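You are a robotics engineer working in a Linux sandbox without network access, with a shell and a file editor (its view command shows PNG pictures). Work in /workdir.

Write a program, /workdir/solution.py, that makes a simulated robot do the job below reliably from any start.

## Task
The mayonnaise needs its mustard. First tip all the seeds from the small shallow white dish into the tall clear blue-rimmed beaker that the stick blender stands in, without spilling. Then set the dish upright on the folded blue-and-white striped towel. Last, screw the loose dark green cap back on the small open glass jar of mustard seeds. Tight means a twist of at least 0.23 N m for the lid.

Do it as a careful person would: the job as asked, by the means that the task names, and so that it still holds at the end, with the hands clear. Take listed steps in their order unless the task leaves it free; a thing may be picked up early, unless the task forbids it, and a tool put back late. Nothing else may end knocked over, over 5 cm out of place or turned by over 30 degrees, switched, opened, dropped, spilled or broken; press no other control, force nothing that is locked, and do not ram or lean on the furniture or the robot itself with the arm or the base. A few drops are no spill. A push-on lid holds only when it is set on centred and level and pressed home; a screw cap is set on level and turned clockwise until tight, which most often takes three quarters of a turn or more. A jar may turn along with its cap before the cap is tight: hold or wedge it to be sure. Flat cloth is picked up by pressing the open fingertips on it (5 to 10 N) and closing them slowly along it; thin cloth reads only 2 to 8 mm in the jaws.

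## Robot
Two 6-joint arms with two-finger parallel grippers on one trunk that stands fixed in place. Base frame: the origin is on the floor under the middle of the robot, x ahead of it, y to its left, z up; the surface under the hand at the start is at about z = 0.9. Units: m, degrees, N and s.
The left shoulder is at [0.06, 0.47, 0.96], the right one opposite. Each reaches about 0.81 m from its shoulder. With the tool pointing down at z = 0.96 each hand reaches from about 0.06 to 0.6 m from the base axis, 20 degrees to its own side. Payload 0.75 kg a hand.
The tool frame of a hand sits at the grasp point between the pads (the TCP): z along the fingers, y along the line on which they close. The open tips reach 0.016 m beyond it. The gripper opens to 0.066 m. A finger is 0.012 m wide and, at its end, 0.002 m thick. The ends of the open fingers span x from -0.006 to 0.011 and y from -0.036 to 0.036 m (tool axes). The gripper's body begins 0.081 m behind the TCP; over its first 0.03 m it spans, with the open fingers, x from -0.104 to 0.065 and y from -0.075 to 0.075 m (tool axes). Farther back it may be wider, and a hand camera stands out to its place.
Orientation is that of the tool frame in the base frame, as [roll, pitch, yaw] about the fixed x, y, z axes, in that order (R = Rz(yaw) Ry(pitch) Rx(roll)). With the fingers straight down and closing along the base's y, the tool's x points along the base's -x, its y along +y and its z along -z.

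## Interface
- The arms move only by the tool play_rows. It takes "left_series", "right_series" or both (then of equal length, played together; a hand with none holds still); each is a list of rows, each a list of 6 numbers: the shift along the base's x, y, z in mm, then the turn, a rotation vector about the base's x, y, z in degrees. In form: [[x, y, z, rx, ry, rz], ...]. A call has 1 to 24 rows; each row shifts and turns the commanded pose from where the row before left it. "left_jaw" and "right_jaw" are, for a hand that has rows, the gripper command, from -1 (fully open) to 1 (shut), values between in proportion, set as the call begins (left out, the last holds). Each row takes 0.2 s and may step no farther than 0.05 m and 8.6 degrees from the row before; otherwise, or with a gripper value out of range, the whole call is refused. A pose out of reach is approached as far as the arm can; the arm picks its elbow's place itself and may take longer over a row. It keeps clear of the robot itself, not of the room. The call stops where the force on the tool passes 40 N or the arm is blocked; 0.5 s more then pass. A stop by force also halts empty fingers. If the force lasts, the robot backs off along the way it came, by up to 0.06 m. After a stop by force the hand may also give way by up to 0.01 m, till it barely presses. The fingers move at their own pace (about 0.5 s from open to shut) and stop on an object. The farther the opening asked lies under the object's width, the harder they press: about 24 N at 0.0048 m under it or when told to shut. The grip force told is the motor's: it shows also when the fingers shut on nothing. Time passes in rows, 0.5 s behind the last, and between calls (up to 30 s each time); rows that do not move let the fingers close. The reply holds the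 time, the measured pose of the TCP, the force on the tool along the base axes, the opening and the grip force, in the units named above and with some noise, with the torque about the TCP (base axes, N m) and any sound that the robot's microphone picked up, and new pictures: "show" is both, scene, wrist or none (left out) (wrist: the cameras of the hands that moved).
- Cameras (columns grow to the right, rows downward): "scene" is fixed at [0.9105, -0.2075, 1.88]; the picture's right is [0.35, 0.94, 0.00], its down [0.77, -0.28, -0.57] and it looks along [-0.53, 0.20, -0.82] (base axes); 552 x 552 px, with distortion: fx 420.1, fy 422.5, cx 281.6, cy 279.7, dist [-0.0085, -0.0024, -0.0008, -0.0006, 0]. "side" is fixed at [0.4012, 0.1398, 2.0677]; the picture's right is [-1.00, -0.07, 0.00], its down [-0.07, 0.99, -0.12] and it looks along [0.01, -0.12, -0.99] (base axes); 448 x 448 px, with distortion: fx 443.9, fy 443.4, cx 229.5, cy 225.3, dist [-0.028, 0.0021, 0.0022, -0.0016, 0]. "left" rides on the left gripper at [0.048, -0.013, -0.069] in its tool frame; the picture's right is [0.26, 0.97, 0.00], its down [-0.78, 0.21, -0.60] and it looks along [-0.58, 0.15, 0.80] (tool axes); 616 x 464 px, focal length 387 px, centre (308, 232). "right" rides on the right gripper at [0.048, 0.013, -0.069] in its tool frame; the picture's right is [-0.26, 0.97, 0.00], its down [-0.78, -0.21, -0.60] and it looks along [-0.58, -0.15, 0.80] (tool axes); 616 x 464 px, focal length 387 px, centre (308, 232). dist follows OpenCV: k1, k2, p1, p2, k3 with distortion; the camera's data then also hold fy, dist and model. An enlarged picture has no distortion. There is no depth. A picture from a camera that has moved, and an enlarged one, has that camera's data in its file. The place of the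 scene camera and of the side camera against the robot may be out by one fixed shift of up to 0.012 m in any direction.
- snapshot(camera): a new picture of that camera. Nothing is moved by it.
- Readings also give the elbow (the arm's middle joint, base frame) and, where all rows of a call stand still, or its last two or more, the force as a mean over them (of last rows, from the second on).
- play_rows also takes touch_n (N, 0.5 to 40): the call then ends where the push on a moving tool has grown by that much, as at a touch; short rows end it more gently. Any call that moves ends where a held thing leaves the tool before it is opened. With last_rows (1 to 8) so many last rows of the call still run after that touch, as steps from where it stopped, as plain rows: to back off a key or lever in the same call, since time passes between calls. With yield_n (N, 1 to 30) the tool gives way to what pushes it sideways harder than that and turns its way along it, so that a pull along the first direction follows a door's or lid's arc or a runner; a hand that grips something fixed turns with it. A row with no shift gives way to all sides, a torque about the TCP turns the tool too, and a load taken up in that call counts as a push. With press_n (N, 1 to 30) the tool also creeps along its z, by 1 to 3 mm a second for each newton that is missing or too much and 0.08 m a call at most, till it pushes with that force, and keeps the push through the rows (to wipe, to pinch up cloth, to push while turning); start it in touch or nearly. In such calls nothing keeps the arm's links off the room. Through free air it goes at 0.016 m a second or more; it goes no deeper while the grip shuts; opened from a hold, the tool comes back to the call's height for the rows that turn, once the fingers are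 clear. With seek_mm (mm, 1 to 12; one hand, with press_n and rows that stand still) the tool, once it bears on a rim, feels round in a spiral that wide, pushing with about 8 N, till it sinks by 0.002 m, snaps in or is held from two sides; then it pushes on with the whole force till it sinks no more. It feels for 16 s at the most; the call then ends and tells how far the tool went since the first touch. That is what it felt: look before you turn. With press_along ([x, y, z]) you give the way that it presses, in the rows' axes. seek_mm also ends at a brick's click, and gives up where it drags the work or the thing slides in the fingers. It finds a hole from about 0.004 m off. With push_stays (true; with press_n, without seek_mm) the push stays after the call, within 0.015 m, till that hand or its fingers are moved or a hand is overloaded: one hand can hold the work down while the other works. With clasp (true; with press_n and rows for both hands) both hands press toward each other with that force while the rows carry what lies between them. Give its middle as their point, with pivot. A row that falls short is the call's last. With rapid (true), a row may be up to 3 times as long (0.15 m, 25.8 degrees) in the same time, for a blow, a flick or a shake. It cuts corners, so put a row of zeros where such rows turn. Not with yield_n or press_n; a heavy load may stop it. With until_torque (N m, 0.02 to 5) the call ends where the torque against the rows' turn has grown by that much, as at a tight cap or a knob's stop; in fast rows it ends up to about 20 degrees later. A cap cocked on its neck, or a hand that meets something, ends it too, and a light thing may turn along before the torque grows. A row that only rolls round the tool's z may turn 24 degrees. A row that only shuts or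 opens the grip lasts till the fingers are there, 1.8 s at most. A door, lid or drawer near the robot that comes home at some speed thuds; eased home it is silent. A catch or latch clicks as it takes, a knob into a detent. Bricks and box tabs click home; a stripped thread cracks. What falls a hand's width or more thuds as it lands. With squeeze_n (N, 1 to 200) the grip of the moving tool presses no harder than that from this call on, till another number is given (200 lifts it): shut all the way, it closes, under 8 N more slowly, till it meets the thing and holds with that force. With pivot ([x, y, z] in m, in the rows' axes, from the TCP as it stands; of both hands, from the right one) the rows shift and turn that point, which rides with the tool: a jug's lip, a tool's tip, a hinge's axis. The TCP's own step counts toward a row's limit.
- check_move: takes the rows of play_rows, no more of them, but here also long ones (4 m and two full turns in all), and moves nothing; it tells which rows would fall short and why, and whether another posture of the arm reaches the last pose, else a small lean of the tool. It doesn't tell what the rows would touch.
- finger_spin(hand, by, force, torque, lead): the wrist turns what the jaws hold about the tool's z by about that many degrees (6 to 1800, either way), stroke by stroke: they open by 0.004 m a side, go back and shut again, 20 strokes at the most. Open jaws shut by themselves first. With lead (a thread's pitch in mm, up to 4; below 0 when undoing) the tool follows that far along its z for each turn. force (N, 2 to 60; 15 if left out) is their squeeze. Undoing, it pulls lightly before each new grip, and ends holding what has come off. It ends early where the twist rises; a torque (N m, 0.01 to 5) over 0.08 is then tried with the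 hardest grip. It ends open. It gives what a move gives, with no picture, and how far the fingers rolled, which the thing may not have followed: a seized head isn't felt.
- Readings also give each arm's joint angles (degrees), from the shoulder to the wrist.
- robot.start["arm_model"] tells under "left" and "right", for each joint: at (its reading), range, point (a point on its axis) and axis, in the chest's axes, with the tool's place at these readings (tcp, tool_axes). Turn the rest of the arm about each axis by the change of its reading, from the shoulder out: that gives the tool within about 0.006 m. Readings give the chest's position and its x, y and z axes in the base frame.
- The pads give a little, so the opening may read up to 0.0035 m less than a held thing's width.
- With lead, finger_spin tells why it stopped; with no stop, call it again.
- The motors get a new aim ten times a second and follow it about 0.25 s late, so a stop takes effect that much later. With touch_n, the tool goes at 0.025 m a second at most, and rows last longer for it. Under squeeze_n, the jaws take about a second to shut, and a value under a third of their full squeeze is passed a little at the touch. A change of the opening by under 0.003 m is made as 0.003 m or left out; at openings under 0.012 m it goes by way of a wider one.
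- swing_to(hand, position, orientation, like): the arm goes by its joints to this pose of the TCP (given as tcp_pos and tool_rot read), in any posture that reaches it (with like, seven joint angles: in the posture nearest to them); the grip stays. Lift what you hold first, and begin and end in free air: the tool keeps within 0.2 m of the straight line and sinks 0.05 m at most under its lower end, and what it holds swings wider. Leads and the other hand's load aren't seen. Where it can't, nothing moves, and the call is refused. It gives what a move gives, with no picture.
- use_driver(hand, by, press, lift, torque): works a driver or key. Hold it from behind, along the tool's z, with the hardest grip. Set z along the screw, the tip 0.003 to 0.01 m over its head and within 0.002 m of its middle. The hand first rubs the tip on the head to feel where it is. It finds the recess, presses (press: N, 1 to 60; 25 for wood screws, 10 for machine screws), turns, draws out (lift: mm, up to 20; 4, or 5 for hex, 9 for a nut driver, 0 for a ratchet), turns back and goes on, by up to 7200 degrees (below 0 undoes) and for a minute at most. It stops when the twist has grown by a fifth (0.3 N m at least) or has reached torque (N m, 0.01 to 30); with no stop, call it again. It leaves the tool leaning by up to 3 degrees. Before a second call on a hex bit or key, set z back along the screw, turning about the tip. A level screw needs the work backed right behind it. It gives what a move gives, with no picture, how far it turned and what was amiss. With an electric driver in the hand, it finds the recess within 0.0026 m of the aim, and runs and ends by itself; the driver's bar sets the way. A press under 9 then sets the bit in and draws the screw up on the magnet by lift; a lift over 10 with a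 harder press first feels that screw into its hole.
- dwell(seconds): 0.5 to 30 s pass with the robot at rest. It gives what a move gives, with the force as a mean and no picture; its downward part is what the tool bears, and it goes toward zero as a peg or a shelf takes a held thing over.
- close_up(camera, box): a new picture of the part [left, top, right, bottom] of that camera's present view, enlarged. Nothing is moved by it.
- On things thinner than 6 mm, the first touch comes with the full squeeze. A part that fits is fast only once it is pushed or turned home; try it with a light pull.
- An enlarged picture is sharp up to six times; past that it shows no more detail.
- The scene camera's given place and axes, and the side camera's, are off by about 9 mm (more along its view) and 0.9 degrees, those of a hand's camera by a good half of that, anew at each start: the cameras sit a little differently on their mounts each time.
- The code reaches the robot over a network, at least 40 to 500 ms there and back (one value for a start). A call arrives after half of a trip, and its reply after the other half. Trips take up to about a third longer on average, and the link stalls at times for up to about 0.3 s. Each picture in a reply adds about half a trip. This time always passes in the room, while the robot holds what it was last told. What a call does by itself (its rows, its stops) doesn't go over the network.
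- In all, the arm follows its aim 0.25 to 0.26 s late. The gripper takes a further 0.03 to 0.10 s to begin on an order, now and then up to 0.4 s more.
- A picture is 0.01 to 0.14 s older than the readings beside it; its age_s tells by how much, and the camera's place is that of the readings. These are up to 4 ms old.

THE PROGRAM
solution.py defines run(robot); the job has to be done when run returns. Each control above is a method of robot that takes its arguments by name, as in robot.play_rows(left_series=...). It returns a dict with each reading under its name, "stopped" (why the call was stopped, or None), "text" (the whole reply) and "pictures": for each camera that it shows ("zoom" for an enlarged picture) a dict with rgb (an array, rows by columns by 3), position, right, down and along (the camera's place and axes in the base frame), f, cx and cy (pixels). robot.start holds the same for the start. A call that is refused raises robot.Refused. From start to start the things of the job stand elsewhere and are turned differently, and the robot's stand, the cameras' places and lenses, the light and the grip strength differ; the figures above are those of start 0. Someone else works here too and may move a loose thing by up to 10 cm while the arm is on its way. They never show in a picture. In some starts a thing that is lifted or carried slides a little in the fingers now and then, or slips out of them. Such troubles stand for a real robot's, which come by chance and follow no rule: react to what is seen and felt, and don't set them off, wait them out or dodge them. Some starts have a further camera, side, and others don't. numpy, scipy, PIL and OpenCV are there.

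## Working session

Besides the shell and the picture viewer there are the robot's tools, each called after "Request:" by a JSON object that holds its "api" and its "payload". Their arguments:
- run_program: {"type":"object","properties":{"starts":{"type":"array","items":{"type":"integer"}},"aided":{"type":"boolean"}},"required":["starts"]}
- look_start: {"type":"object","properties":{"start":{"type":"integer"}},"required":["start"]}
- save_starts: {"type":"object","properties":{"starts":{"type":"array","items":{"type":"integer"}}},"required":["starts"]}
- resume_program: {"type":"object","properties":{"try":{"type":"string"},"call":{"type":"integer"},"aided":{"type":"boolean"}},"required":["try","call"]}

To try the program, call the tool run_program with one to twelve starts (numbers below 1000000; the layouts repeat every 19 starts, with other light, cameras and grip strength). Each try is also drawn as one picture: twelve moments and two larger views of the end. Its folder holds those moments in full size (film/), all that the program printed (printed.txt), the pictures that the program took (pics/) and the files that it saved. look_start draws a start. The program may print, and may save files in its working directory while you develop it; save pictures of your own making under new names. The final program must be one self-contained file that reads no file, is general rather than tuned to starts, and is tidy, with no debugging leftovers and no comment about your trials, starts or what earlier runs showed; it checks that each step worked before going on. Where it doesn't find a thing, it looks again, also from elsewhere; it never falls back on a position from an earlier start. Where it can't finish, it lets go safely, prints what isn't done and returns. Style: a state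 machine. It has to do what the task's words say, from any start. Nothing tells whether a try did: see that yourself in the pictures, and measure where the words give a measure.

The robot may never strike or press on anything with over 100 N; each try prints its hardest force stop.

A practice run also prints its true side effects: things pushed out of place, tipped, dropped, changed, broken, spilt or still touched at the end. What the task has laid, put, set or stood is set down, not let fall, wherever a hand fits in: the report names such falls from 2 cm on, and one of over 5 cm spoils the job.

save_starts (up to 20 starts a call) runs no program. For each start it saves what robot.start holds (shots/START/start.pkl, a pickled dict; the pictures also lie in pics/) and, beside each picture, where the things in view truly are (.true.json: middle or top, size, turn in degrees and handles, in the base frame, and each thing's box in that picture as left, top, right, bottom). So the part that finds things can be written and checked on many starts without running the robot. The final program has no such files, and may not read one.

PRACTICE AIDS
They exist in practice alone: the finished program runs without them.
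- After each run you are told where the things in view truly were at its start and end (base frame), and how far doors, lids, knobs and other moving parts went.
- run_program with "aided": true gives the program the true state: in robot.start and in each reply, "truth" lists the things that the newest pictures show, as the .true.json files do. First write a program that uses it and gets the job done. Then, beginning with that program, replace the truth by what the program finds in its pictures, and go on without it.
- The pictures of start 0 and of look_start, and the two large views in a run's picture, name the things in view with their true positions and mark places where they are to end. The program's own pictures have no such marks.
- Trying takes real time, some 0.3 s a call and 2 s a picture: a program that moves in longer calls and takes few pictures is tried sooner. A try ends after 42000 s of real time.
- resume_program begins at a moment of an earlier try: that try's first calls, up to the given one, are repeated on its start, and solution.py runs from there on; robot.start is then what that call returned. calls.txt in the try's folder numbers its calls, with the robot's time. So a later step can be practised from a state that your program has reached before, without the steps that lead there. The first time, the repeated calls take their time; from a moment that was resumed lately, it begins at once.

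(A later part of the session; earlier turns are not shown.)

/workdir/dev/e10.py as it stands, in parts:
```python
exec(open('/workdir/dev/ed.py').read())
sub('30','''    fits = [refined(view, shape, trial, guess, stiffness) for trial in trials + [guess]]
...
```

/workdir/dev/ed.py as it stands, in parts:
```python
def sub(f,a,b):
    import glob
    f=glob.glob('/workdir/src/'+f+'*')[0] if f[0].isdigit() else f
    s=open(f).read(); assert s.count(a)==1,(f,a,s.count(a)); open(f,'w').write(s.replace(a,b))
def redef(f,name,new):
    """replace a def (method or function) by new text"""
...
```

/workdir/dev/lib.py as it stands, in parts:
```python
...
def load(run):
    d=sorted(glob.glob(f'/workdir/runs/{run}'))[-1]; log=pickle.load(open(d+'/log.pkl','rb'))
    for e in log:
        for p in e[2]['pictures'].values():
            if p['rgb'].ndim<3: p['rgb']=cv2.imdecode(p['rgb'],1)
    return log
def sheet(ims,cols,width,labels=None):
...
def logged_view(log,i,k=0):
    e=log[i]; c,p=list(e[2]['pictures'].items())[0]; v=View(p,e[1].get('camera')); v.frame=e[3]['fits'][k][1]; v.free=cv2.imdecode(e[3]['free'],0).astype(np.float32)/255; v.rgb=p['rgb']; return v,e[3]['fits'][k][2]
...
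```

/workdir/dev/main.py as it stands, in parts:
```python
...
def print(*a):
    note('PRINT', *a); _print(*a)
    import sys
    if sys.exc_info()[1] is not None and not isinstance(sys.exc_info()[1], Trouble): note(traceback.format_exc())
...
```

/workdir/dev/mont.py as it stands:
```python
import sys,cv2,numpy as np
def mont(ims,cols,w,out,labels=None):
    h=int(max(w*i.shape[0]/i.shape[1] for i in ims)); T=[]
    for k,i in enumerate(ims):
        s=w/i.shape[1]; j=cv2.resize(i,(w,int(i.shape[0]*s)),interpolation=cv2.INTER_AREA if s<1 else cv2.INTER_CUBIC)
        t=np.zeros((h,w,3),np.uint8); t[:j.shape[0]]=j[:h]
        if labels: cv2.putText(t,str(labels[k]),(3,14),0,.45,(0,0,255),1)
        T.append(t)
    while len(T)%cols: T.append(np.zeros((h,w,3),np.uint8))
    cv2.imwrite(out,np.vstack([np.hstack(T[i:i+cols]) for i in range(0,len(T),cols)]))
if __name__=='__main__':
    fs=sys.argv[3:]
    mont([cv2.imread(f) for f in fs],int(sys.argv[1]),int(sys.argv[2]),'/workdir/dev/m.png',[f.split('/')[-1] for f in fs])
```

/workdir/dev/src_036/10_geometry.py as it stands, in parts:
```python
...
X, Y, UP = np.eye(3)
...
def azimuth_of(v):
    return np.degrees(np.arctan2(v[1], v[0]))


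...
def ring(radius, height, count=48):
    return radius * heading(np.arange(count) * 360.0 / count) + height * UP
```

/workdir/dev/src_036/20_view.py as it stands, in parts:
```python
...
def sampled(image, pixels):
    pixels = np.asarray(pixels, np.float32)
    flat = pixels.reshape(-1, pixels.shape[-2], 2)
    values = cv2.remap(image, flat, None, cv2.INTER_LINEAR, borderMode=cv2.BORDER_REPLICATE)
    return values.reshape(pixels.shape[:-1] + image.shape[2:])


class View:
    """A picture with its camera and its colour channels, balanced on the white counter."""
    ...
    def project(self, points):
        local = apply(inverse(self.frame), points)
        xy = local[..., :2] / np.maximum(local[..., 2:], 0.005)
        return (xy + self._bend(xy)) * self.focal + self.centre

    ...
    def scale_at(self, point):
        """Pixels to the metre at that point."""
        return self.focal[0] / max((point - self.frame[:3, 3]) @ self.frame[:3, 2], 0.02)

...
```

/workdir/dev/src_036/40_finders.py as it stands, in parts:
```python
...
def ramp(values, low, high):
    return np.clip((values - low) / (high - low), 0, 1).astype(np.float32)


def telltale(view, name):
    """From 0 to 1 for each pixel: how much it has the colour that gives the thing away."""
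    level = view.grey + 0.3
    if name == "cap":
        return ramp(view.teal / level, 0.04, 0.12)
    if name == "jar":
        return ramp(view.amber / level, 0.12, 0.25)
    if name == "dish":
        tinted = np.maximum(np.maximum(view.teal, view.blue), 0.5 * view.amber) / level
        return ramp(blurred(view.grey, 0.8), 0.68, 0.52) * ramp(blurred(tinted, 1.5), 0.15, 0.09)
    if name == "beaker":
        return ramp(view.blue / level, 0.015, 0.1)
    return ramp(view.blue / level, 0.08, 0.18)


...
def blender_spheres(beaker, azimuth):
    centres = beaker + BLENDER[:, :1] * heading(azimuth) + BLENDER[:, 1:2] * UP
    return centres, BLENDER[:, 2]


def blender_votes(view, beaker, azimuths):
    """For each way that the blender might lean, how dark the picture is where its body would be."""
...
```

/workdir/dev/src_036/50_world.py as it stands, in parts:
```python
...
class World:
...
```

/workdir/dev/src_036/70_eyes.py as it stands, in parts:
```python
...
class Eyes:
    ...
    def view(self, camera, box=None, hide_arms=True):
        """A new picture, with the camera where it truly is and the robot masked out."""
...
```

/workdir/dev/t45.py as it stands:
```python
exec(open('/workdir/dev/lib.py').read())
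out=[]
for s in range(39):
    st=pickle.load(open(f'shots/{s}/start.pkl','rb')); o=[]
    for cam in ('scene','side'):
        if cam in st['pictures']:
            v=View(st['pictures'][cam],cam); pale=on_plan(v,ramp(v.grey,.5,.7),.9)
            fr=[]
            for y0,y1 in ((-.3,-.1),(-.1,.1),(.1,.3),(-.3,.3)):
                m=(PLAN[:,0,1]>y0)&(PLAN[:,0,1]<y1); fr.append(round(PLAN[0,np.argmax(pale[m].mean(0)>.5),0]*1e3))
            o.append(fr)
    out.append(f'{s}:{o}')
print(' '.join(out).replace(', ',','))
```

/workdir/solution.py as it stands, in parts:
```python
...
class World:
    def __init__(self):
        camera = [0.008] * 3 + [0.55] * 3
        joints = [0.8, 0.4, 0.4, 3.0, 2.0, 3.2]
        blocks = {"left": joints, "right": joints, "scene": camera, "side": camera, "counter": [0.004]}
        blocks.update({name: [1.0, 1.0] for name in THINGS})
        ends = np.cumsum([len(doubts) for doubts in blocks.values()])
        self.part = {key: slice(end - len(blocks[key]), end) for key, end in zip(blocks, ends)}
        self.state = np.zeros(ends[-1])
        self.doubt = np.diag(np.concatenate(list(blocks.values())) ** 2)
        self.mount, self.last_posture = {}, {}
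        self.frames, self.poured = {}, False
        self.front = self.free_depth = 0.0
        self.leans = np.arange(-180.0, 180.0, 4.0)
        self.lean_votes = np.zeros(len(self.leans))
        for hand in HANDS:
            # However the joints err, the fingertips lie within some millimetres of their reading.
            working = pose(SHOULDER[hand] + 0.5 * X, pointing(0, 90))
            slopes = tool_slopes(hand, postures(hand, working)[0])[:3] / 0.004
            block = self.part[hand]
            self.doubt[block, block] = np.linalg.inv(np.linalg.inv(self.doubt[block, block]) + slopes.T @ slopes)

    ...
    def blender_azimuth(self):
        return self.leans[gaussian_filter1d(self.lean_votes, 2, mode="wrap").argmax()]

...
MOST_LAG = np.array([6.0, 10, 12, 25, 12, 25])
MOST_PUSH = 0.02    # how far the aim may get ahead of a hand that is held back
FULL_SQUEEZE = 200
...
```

```bash
cd /workdir && grep -n "def blender_spheres" -A32 src/40_finders.py; cat > dev/t42.py <<'EOF'
exec(open('dev/lib.py').read())
import os
for d in sorted(glob.glob('runs/029_*')+glob.glob('runs/03[36]_*')):
    run=os.path.basename(d)
    s=int(run.split('start')[1]); T={}
    for f in glob.glob(f'/workdir/shots/{s%19}/pics/*.true.json'):
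        for t in json.load(open(f))['things']: T[t['name']]=t
    b=T.get('stick blender') or T.get('blender shaft')
    true=azimuth_of(np.array(b['centre'])-T['blending beaker']['centre']) if b else np.nan
    log=load(run); out=[]
    for i,e in enumerate(log):
        fs=[(k,f) for k,f in enumerate(e[3].get('fits',[])) if f[0]=='beaker' and f[5]>0.6]
        if not fs: continue
        k,f=fs[-1]; v,g=logged_view(log,i,k); w=World()
        vo=gaussian_filter1d(blender_votes(v,f[4][:3,3],w.leans),2,mode='wrap')
        out.append('%s:%d(%.2f)'%(v.camera[:2],w.leans[vo.argmax()],np.ptp(vo)))
    print(run,'true %.0f'%true,*out)
EOF
python dev/t42.py 2>&1 | tail -40
```

```text
134:def blender_spheres(beaker, azimuth):
135-    centres = beaker + BLENDER[:, :1] * heading(azimuth) + BLENDER[:, 1:2] * UP
136-    return centres, BLENDER[:, 2]
137-
138-
139-def blender_votes(view, beaker, azimuths):
140-    """For each way that the blender might lean, how dark the picture is where its body would be."""
141-    dark = ramp(view.grey, 0.55, 0.35) - 0.5
142-    votes = []
143-    for azimuth in azimuths:
144-        body = blender_spheres(beaker, azimuth)[0][3:, None] + ring(0.022, 0, 12)
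145-        votes.append(sampled(dark * view.free, view.project(body)).mean())
146-    return np.array(votes)
147-
148-
029_start49 true 19 sc:16(0.48) si:16(0.56) le:28(0.18) sc:16(0.47) le:-80(0.02) sc:16(0.41)
029_start50 true nan sc:16(0.36) si:16(0.50) le:24(0.26) sc:16(0.37) le:-180(0.02) si:16(0.50)
029_start51 true nan sc:20(0.23) si:24(0.54) le:32(0.19) sc:20(0.23) le:-100(0.00) si:24(0.53)
029_start52 true nan sc:32(0.38) si:12(0.39) le:28(0.19) sc:32(0.38) si:-176(0.38)
029_start53 true 19 sc:56(0.34) si:24(0.54) le:20(0.28) sc:40(0.33) sc:36(0.21)
029_start54 true nan sc:24(0.25) si:12(0.52) le:12(0.20) sc:-96(0.25) si:12(0.53) si:12(0.53) le:-180(0.00) sc:24(0.25) si:12(0.52) sc:24(0.26) si:12(0.53)
029_start55 true 19 sc:-44(0.50) si:12(0.54) le:12(0.27) sc:-48(0.51) sc:-44(0.51)
029_start56 true 19 sc:128(0.33) si:20(0.56) le:28(0.22) sc:52(0.32) sc:52(0.15)
029_start57 true nan sc:16(0.54) si:16(0.56) le:20(0.30) sc:20(0.54) sc:16(0.54)
029_start58 true nan sc:24(0.60) si:12(0.43) le:0(0.28) sc:28(0.58) le:-76(0.01) sc:60(0.60)
033_start59 true 19 sc:24(0.59) si:12(0.47) le:0(0.31) sc:24(0.60) le:148(0.01) sc:24(0.60)
033_start60 true 19 sc:-36(0.56) si:8(0.53) le:-4(0.29) sc:-36(0.54) sc:-40(0.57) sc:-40(0.57)
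033_start61 true nan sc:48(0.35) si:16(0.53) le:28(0.23) sc:44(0.35) le:-44(0.01) sc:44(0.17)
033_start62 true 19 sc:-48(0.44) si:20(0.54) le:12(0.23) sc:-48(0.42) sc:-52(0.44)
033_start63 true 19 sc:-48(0.52) si:16(0.51) le:4(0.23) sc:-52(0.53) le:-36(0.04) sc:-48(0.52)
033_start64 true nan sc:-44(0.48) si:20(0.50) le:8(0.21) sc:-44(0.49) sc:-44(0.49)
033_start65 true nan sc:36(0.72) si:24(0.52) le:32(0.20) sc:36(0.73) sc:36(0.72) sc:36(0.69)
033_start66 true 19 sc:-48(0.57) si:12(0.54) le:36(0.20) sc:-48(0.55) sc:-48(0.55)
033_start67 true nan sc:-68(0.42) si:20(0.53) le:4(0.24) sc:-36(0.41) le:-56(0.01)
033_start68 true 19 sc:40(0.37) si:12(0.56) le:24(0.22) sc:40(0.39) sc:40(0.18)
036_start69 true nan sc:-48(0.45) si:8(0.48) le:24(0.24) sc:-48(0.47) le:-64(0.02) sc:-48(0.46)
036_start70 true nan sc:-92(0.22) si:24(0.56) le:32(0.19) sc:-92(0.24) le:-72(0.01) sc:-92(0.22)
036_start71 true nan sc:44(0.51) si:28(0.55) le:28(0.18) sc:40(0.50) le:-180(0.00) sc:40(0.51)
036_start72 true 19 sc:-28(0.59) si:16(0.54) le:20(0.22) sc:-28(0.59) sc:-24(0.60)
036_start73 true nan sc:24(0.32) si:20(0.53) le:16(0.21) sc:20(0.31) sc:20(0.32) sc:24(0.27)
036_start74 true 19 sc:-44(0.39) si:16(0.52) le:8(0.21) sc:-40(0.39) sc:-40(0.40)
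036_start75 true 19 sc:-20(0.61) si:16(0.57) le:28(0.22) sc:-20(0.61) sc:-20(0.61) le:-104(0.00) sc:-20(0.61)
036_start76 true nan sc:24(0.27) si:16(0.52) le:20(0.23) sc:24(0.26) le:-76(0.02) sc:20(0.30) sc:20(0.30) si:16(0.46) si:16(0.46) le:144(0.02) si:16(0.45)
036_start77 true nan sc:44(0.79) si:16(0.54) le:0(0.27) sc:40(0.79) sc:40(0.80)
036_start78 true 19 sc:-36(0.62) si:16(0.56) le:-4(0.32) sc:-36(0.62) le:-160(0.02) sc:-36(0.64) sc:-36(0.64) sc:-36(0.63) sc:-36(0.62) le:-152(0.02) sc:-36(0.60)
036_start79 true 19 sc:20(0.46) si:16(0.56) le:0(0.29) sc:24(0.44) sc:20(0.13) si:16(0.53) sc:20(0.13) si:16(0.53) le:-140(0.00) sc:20(0.34)
036_start80 true nan sc:-12(0.65) si:20(0.58) le:32(0.24) sc:-12(0.63) sc:-12(0.63)
```

```bash
cd /workdir && grep -n "^BLENDER" -B2 -A3 src/40_finders.py; grep -n "def sampled" -A10 src/*.py | cut -d- -f3- ; cat src/20_view.py; cat > dev/t43.py <<'EOF'
exec(open('dev/lib.py').read())
import os
D=[]
for d in sorted(glob.glob('runs/02[19]_*')+glob.glob('runs/03[36]_*')):
    run=os.path.basename(d); log=load(run); vs=[]
    for i,e in enumerate(log):
        fs=[(k,f) for k,f in enumerate(e[3].get('fits',[])) if f[0]=='beaker' and f[5]>0.6]
        if not fs: continue
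        k,f=fs[-1]; c,p=list(e[2]['pictures'].items())[0]
        vs.append((p,e[1].get('camera'),f[1],e[3]['free'],f[4]))
    D.append((run,vs[:5]))
pickle.dump(D,open('dev/leans.pkl','wb'))
ims=[];lab=[]
for run,vs in D:
    if run[-2:] in('78','70','56','77'):
        for p,c,fr,free,bf in vs[:3]:
            v=View(p,c); v.frame=fr; im=p['rgb'].copy(); im[cv2.Canny(cv2.imdecode(free,0),50,100)>0]=(0,255,255)
            for u in v.project(blender_spheres(bf[:3,3],19)[0][3:,None]+ring(0.022,0,12)).reshape(-1,2): cv2.circle(im,tuple(np.clip(u,-999,9999).astype(int).tolist()),2,(255,0,0),-1)
            ims.append(im); lab.append(run+c)
sheet([ims[i] for i in np.arange(12).reshape(4,3).T.ravel()],4,380)
EOF
python dev/t43.py; python - <<'EOF'
import pickle,glob
print([(f.split('/')[1],'side' in pickle.load(open(f,'rb'))['pictures']) for f in glob.glob('shots/*/start.pkl') if 'side' not in pickle.load(open(f,'rb'))['pictures']], len(glob.glob('shots/*')))
EOF
```

```text
7-TOWEL_SIDE, TOWEL_HEIGHT = 0.161, 0.016
8-# The blender leans out over the beaker's rim: (distance from the beaker's axis, height, radius).
9:BLENDER = np.array([(0.040, 0.15, 0.009), (0.044, 0.165, 0.009)]
10-                   + [(0.058 + 0.25 * (z - 0.19), z, 0.031) for z in np.arange(0.19, 0.37, 0.02)])
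11-
12-
src/20_view.py:10:def sampled(image, pixels):
    pixels = np.asarray(pixels, np.float32)
    flat = pixels.reshape(-1, pixels.shape[-2], 2)
    values = cv2.remap(image, flat, None, cv2.INTER_LINEAR, borderMode=cv2.BORDER_REPLICATE)
    return values.reshape(pixels.shape[:-1] + image.shape[2:])


class View:
    """A picture with its camera and its colour channels, balanced on the white counter."""

    def __init__(self, picture, camera=None):
# --------------------------------------------------------------------------------------
# Pictures
# --------------------------------------------------------------------------------------


def blurred(image, sigma):
    return cv2.GaussianBlur(image, (0, 0), sigma)


def sampled(image, pixels):
    pixels = np.asarray(pixels, np.float32)
    flat = pixels.reshape(-1, pixels.shape[-2], 2)
    values = cv2.remap(image, flat, None, cv2.INTER_LINEAR, borderMode=cv2.BORDER_REPLICATE)
    return values.reshape(pixels.shape[:-1] + image.shape[2:])


class View:
    """A picture with its camera and its colour channels, balanced on the white counter."""

    def __init__(self, picture, camera=None):
        self.camera = camera
        self.joints_read = None
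        axes = np.column_stack([picture["right"], picture["down"], picture["along"]])
        self.given = pose(picture["position"], Rotation.from_matrix(axes).as_matrix())
        self.frame = self.given
        self.focal = np.array([picture["f"], picture.get("fy", picture["f"])], float)
        self.centre = np.array([picture["cx"], picture["cy"]], float) - 0.5
        self.dist = picture.get("dist")
        rgb = np.asarray(picture["rgb"], np.float32)
        self.size = np.array(rgb.shape[1::-1])
        few = rgb[::4, ::4].reshape(-1, 3)
        pale = few[few.min(1) >= 0.7 * np.percentile(few.min(1), 95)]
        unclipped = pale[pale.max(1) < 250]
        cast = np.median(unclipped if len(unclipped) > 200 else pale, axis=0) + 1
        self.colour = rgb / cast * cast.mean() / max(float(np.median(pale)), 120.0)
        self.grey = self.colour.mean(2)
        red, green, blue = cv2.split(self.colour)
        self.teal = (0.6 * green + 0.4 * blue - red) - 1.2 * np.abs(green - blue)
        self.amber = np.minimum(red - blue, 3 * np.minimum(red - green, green - blue))
        self.blue = blue - np.maximum(red, green)
        self.free = np.pad(np.ones(self.size[::-1] - 6, np.float32), 3)

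    def project(self, points):
        local = apply(inverse(self.frame), points)
        xy = local[..., :2] / np.maximum(local[..., 2:], 0.005)
        return (xy + self._bend(xy)) * self.focal + self.centre

    def rays(self, pixels):
        xy = (np.asarray(pixels, float) - self.centre) / self.focal
        xy = xy - self._bend(xy - self._bend(xy))
        return unit(np.concatenate([xy, np.ones_like(xy[..., :1])], -1) @ self.frame[:3, :3].T)

    def at_height(self, pixels, z):
        rays = self.rays(pixels)
        return self.frame[:3, 3] + rays * (z - self.frame[2, 3]) / np.minimum(rays[..., 2:], -1e-3)

    def scale_at(self, point):
        """Pixels to the metre at that point."""
        return self.focal[0] / max((point - self.frame[:3, 3]) @ self.frame[:3, 2], 0.02)

    def hide(self, polygon, margin=5):
        """Leave a part of the picture out of all fits."""
        corners = np.clip(np.round(polygon), -1e4, 1e4).astype(np.int32).reshape(-1, 2)
        cv2.fillPoly(self.free, [corners], 0.0)
        cv2.polylines(self.free, [corners], True, 0.0, 2 * margin)

    def hide_hull(self, points, margin=5):
        self.hide(cv2.convexHull(self.project(points).astype(np.float32)), margin)

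    def hide_balls(self, body):
        for ball in body[apply(inverse(self.frame), body[:, :3])[:, 2] > 0.04]:
            radius = ball[3] * self.scale_at(ball[:3])
            self.hide(self.project(ball[:3]) + ring(radius, 0, 12)[:, :2])

    def _bend(self, xy):
        if self.dist is None:
            return 0.0
        k1, k2, p1, p2, k3 = self.dist
        x, y = np.clip(xy[..., 0], -1.2, 1.2), np.clip(xy[..., 1], -1.2, 1.2)
        r2 = x * x + y * y
        radial = r2 * (k1 + r2 * (k2 + r2 * k3))
        return np.stack([x * radial + 2 * p1 * x * y + p2 * (r2 + 2 * x * x),
                         y * radial + 2 * p2 * x * y + p1 * (r2 + 2 * y * y)], -1)


def across(image, pixels, normals, offsets):
    """The image along each normal, averaged a little along the edge."""
    places = pixels[:, None] + offsets[:, None] * normals[:, None]
    along = normals[:, None, ::-1] * [1, -1]
    return np.mean([sampled(image, places + k * along) for k in (-1.5, 0, 1.5)], axis=0)


def peaks(response, offsets):
    """Where each row of the response is highest, finer than its steps, and how high it is."""
    rows = np.arange(len(response))
    best = response[:, 1:-1].argmax(1) + 1
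    before, top, after = (response[rows, best + k] for k in (-1, 0, 1))
    fine = 0.5 * (before - after) / np.minimum(before - 2 * top + after, -1e-9)
    return offsets[best] + np.clip(fine, -1, 1) * (offsets[1] - offsets[0]), top


[] 39
```

View /workdir/dev/m.png

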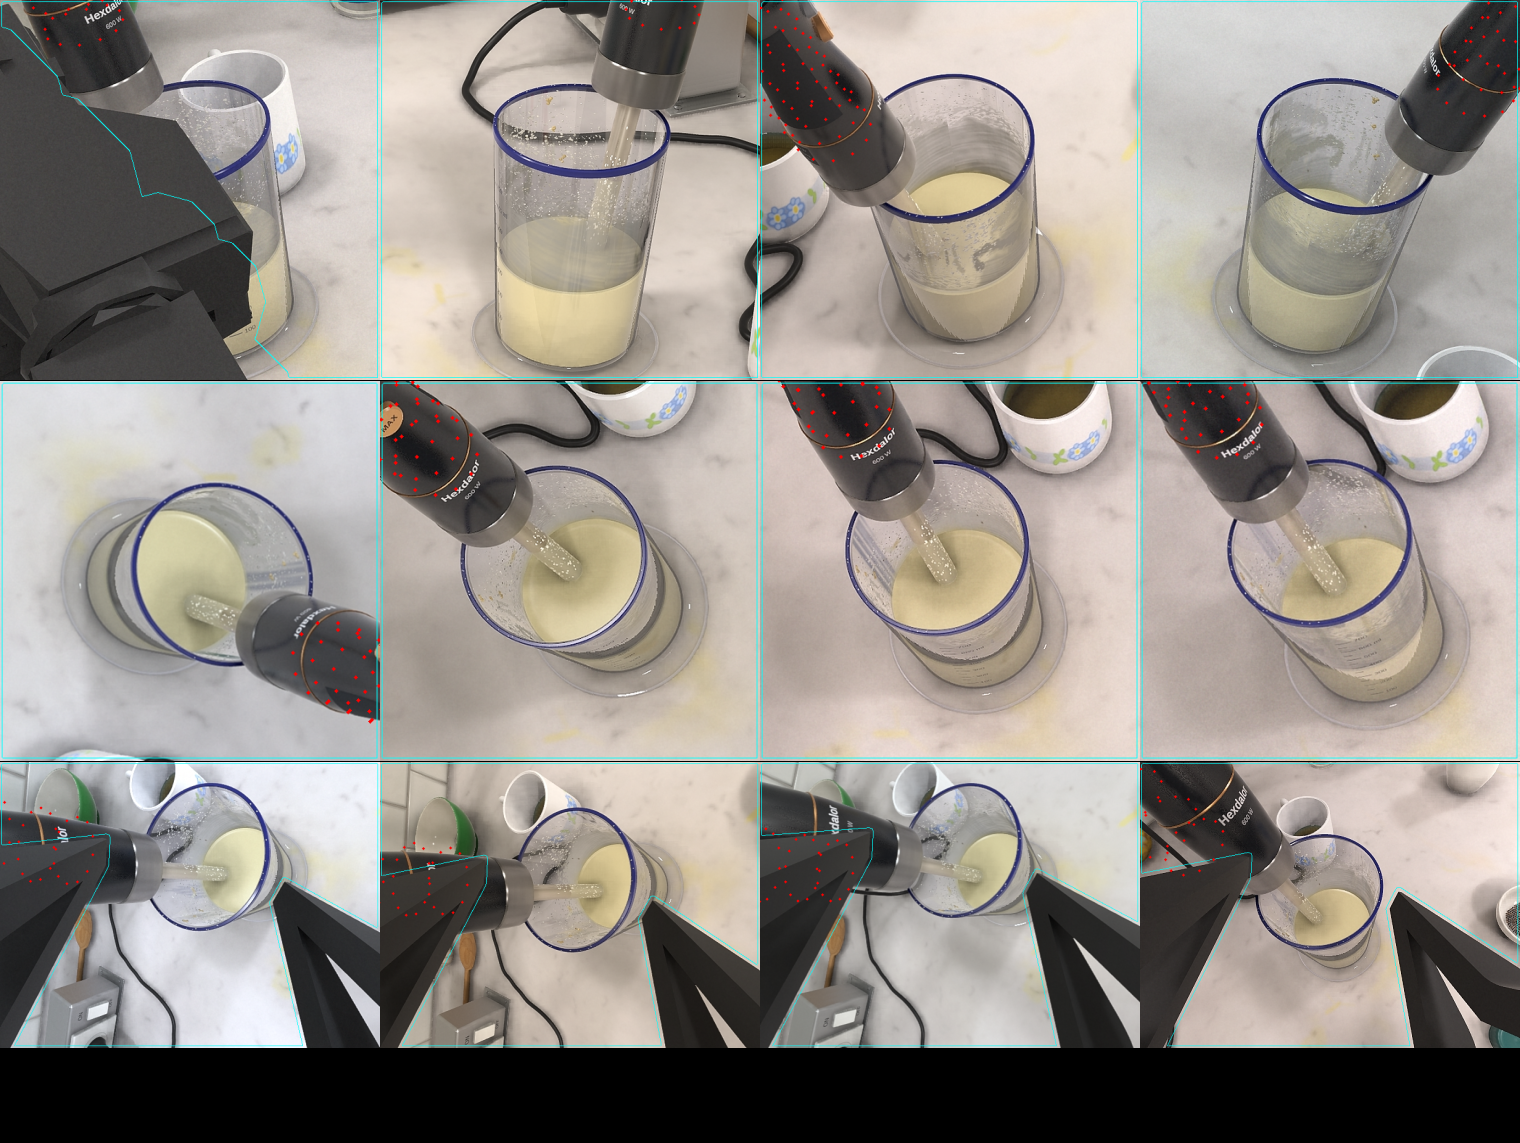

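```bash
cd /workdir && cat > dev/t44.py <<'EOF'
exec(open('dev/lib.py').read())
D=pickle.load(open('dev/leans.pkl','rb')); L=World().leans
V=[]
for run,vs in D:
    o={}
    for p,c,fr,free,bf in vs:
        if c in o: continue
        v=View(p,c); v.frame=fr; v.free=cv2.imdecode(free,0).astype(np.float32)/255; o[c]=(v,bf[:3,3])
    V.append(o)
def votes(view,beaker,a,b,r,base):
    dark=ramp(view.grey,0.55,0.35)-base
    return np.array([sampled(dark*view.free,view.project(blender_spheres(beaker,az)[0][a:b,None]+ring(r,0,12))).mean() for az in L])
for par in [(3,None,.022,.5),(3,None,.022,.8),(3,None,.022,.9),(3,6,.022,.5),(3,6,.022,.8),(3,6,.026,.8),(3,5,.026,.5),(3,5,.026,.7),(3,5,.022,.8),(3,4,.026,.5),(3,4,.026,.7),(3,5,.024,.7)]:
    R=[]
    for o in V:
        t={c:votes(*o[c],*par) for c in o}
        f=lambda cs: L[gaussian_filter1d(sum(t[c] for c in cs),2,mode='wrap').argmax()]
        R.append([f(['scene','side','left']),f(['scene','left']),f(['scene']),f(['side']),f(['left'])])
    R=np.array(R); print(par,*['[%d..%d sd%.1f]'%(c.min(),c.max(),c.std()) for c in R.T])
EOF
python dev/t44.py
```

```text
(3, None, 0.022, 0.5) [0..36 sd6.9] [-52..40 sd25.9] [-92..128 sd41.7] [8..28 sd4.3] [-4..36 sd13.1]
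(3, None, 0.022, 0.8) [0..36 sd6.8] [-20..40 sd10.9] [-24..64 sd16.0] [4..28 sd5.9] [-108..36 sd47.7]
(3, None, 0.022, 0.9) [0..36 sd6.9] [-16..40 sd11.4] [-16..64 sd12.5] [4..92 sd16.8] [-120..68 sd61.5]
(3, 6, 0.022, 0.5) [4..32 sd6.1] [-4..36 sd10.5] [-40..60 sd19.7] [12..24 sd3.4] [-4..36 sd13.1]
(3, 6, 0.022, 0.8) [4..36 sd6.6] [-12..40 sd10.6] [-24..60 sd14.3] [8..28 sd5.2] [-108..36 sd47.7]
(3, 6, 0.026, 0.8) [-4..36 sd9.3] [-8..40 sd11.6] [-8..64 sd13.0] [0..36 sd9.3] [-104..56 sd52.9]
(3, 5, 0.026, 0.5) [0..32 sd8.2] [-4..36 sd10.5] [-16..36 sd11.1] [0..32 sd8.6] [-96..56 sd22.7]
(3, 5, 0.026, 0.7) [-4..36 sd8.6] [-4..36 sd10.7] [-8..60 sd11.4] [0..36 sd9.6] [-104..56 sd46.5]
(3, 5, 0.022, 0.8) [4..36 sd6.8] [-4..36 sd10.0] [-12..60 sd12.5] [12..28 sd4.5] [-108..36 sd50.5]
(3, 4, 0.026, 0.5) [-4..32 sd8.1] [-4..32 sd10.0] [-12..32 sd8.9] [-8..28 sd8.7] [-100..36 sd27.3]
(3, 4, 0.026, 0.7) [-4..32 sd8.1] [-4..32 sd9.2] [-12..36 sd9.3] [-4..36 sd10.1] [-104..52 sd47.0]
(3, 5, 0.024, 0.7) [8..36 sd7.2] [-4..36 sd10.0] [-12..40 sd11.7] [4..28 sd6.0] [-108..40 sd43.0]
```

```bash
cd /workdir && python - <<'EOF'
s=open('dev/t44.py').read()
a=s.index('def votes'); b=s.index('    R=[]')
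s=s[:a]+'''def votes(view,beaker,a,b,r,base):
    dark=(ramp(view.grey,0.55,0.35)-base)*view.free/view.scale_at(beaker+0.2*UP)**2; out=[]
    for az in L:
        body=blender_spheres(beaker,az)[0][a:b,None]+ring(r,0,12)
        m=cv2.fillConvexPoly(np.zeros(dark.shape,np.uint8),cv2.convexHull(np.clip(view.project(body.reshape(-1,3)),-1e4,1e4).astype(np.int32)),1)
        out.append(dark[m>0].sum())
    return np.array(out)
for par in [(2,None,.028,.5),(2,None,.025,.5),(2,None,.022,.5),(2,6,.025,.5),(2,5,.025,.5),(3,None,.025,.5),(2,None,.025,.7)]:
'''+s[b:]+'''
    if par==(2,None,.025,.5): print(R.T.astype(int))
'''
open('dev/t45.py','w').write(s)
EOF
time python dev/t45.py
```

```text
(2, None, 0.028, 0.5) [8..28 sd4.6] [-4..32 sd8.6] [-32..128 sd21.6] [12..24 sd2.6] [-4..36 sd12.8]
(2, None, 0.025, 0.5) [4..28 sd4.8] [-4..36 sd9.0] [-36..128 sd23.5] [12..24 sd2.6] [-4..36 sd12.6]
[[ 16  12   4  24  16  16  16  24  24  16  20  20  24  20  20  16  16  24  16  12  12  12  24  20  16  20  28  20  20  20  16  24  28  20  20  16  20  20  12  16  16  24]
 [ 16   0  -4  24  12  12  12  28  32  16  20  20  24  28  20  16  12  28  16  12  12   4  28  16   8  16  32  24  16  24  20  28  36  20  20  12  24  20   8   0  12  28]
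 [ 20 -28 -24  20  20  20  20  20 -24  20  16  20  20  20  28  20  20 128  16  20  16  20  24  20  20  20  32  20  20  24  20  24  36 -20  20 -36  16  20  28  20  20   8]
 [ 16  20  16  20  16  16  20  20  16  16  16  16  20  12  20  16  16  20  16  16  16  12  16  20  16  20  20  16  20  16  12  20  24  20  20  16  20  20  16  20  16  20]
 [  0   0   0  28   8  -4   8  36  36   4  20  24  32  32  20  16  12  28  16   0   0   0  28  12   4  12  32  36   4  24  20  28  28  20  16   8  28  20   0  -4   0  28]]
(2, None, 0.022, 0.5) [4..28 sd4.4] [-4..36 sd9.5] [-40..132 sd27.9] [16..24 sd2.1] [-8..40 sd13.4]
(2, 6, 0.025, 0.5) [8..24 sd4.2] [0..32 sd8.2] [-20..32 sd8.4] [16..24 sd2.2] [-4..36 sd12.8]
(2, 5, 0.025, 0.5) [8..24 sd3.8] [0..32 sd7.8] [-12..32 sd8.1] [16..24 sd2.1] [-4..36 sd12.6]
(3, None, 0.025, 0.5) [0..32 sd5.7] [-88..40 sd22.8] [-88..128 sd38.4] [12..24 sd2.6] [-4..48 sd14.0]
(2, None, 0.025, 0.7) [8..28 sd4.7] [-4..36 sd8.7] [16..36 sd3.9] [12..24 sd3.3] [-4..36 sd13.2]
real	0m13.837s
user	0m13.137s
sys	0m0.884s
```

```bash
cd /workdir && python - <<'EOF'
exec(open('dev/ed.py').read())
redef('40','blender_votes','''def blender_votes(view, beaker, azimuths):
    """For each way that the blender might lean, how much dark and how little else its body would cover."""
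    dark = (ramp(view.grey, 0.55, 0.35) - 0.7) * view.free / view.scale_at(beaker + 0.2 * UP) ** 2
    votes = []
    for azimuth in azimuths:
        body = blender_spheres(beaker, azimuth)[0][2:, None] + ring(0.025, 0, 12)
        hull = cv2.convexHull(np.clip(view.project(body.reshape(-1, 3)), -1e4, 1e4).astype(np.int32))
        votes.append((dark * cv2.fillConvexPoly(np.zeros(dark.shape, np.uint8), hull, 1)).sum())
    return np.array(votes)
''')
sub('50',"self.lean_votes = np.zeros(len(self.leans))","self.lean_votes = {}")
sub('50','gaussian_filter1d(self.lean_votes, 2,','gaussian_filter1d(sum(self.lean_votes.values()), 2,')
sub('70','''        if name == "beaker":
            world.lean_votes += blender_votes(''','''        if name == "beaker" and (moved or view.camera not in world.lean_votes):
            world.lean_votes[view.camera] = blender_votes(''')
sub('65','MOST_PUSH = 0.02 ','MOST_PUSH = 0.024 ')
EOF
diff -r src dev/src_036; python dev/lint.py; tail -c 200 src/40_finders.py | cat -A | tail -4; dev/build.sh; python -c "import ast;ast.parse(open('solution.py').read())"; grep -n "lean" dev/trace.py dev/main.py | head
```

```text
diff -r src/40_finders.py dev/src_036/40_finders.py
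140,141c140,141
<     """For each way that the blender might lean, how much dark and how little else its body would cover."""
<     dark = (ramp(view.grey, 0.55, 0.35) - 0.7) * view.free / view.scale_at(beaker + 0.2 * UP) ** 2
---
>     """For each way that the blender might lean, how dark the picture is where its body would be."""
>     dark = ramp(view.grey, 0.55, 0.35) - 0.5
144,146c144,145
<         body = blender_spheres(beaker, azimuth)[0][2:, None] + ring(0.025, 0, 12)
<         hull = cv2.convexHull(np.clip(view.project(body.reshape(-1, 3)), -1e4, 1e4).astype(np.int32))
<         votes.append((dark * cv2.fillConvexPoly(np.zeros(dark.shape, np.uint8), hull, 1)).sum())
---
>         body = blender_spheres(beaker, azimuth)[0][3:, None] + ring(0.022, 0, 12)
>         votes.append(sampled(dark * view.free, view.project(body)).mean())
diff -r src/50_world.py dev/src_036/50_world.py
27c27
<         self.lean_votes = {}
---
>         self.lean_votes = np.zeros(len(self.leans))
41c41
<         return self.leans[gaussian_filter1d(sum(self.lean_votes.values()), 2, mode="wrap").argmax()]
---
>         return self.leans[gaussian_filter1d(self.lean_votes, 2, mode="wrap").argmax()]
diff -r src/65_arm.py dev/src_036/65_arm.py
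8c8
< MOST_PUSH = 0.024    # how far the aim may get ahead of a hand that is held back
---
> MOST_PUSH = 0.02    # how far the aim may get ahead of a hand that is held back
diff -r src/70_eyes.py dev/src_036/70_eyes.py
77,78c77,78
<         if name == "beaker" and (moved or view.camera not in world.lean_votes):
<             world.lean_votes[view.camera] = blender_votes(view, world.place(name), world.leans)
---
>         if name == "beaker":
>             world.lean_votes += blender_votes(view, world.place(name), world.leans)
unused ['__init__']
undefined set()
2238 lines
        votes.append((dark * cv2.fillConvexPoly(np.zeros(dark.shape, np.uint8), hull, 1)).sum())$
    return np.array(votes)$
$
$
```

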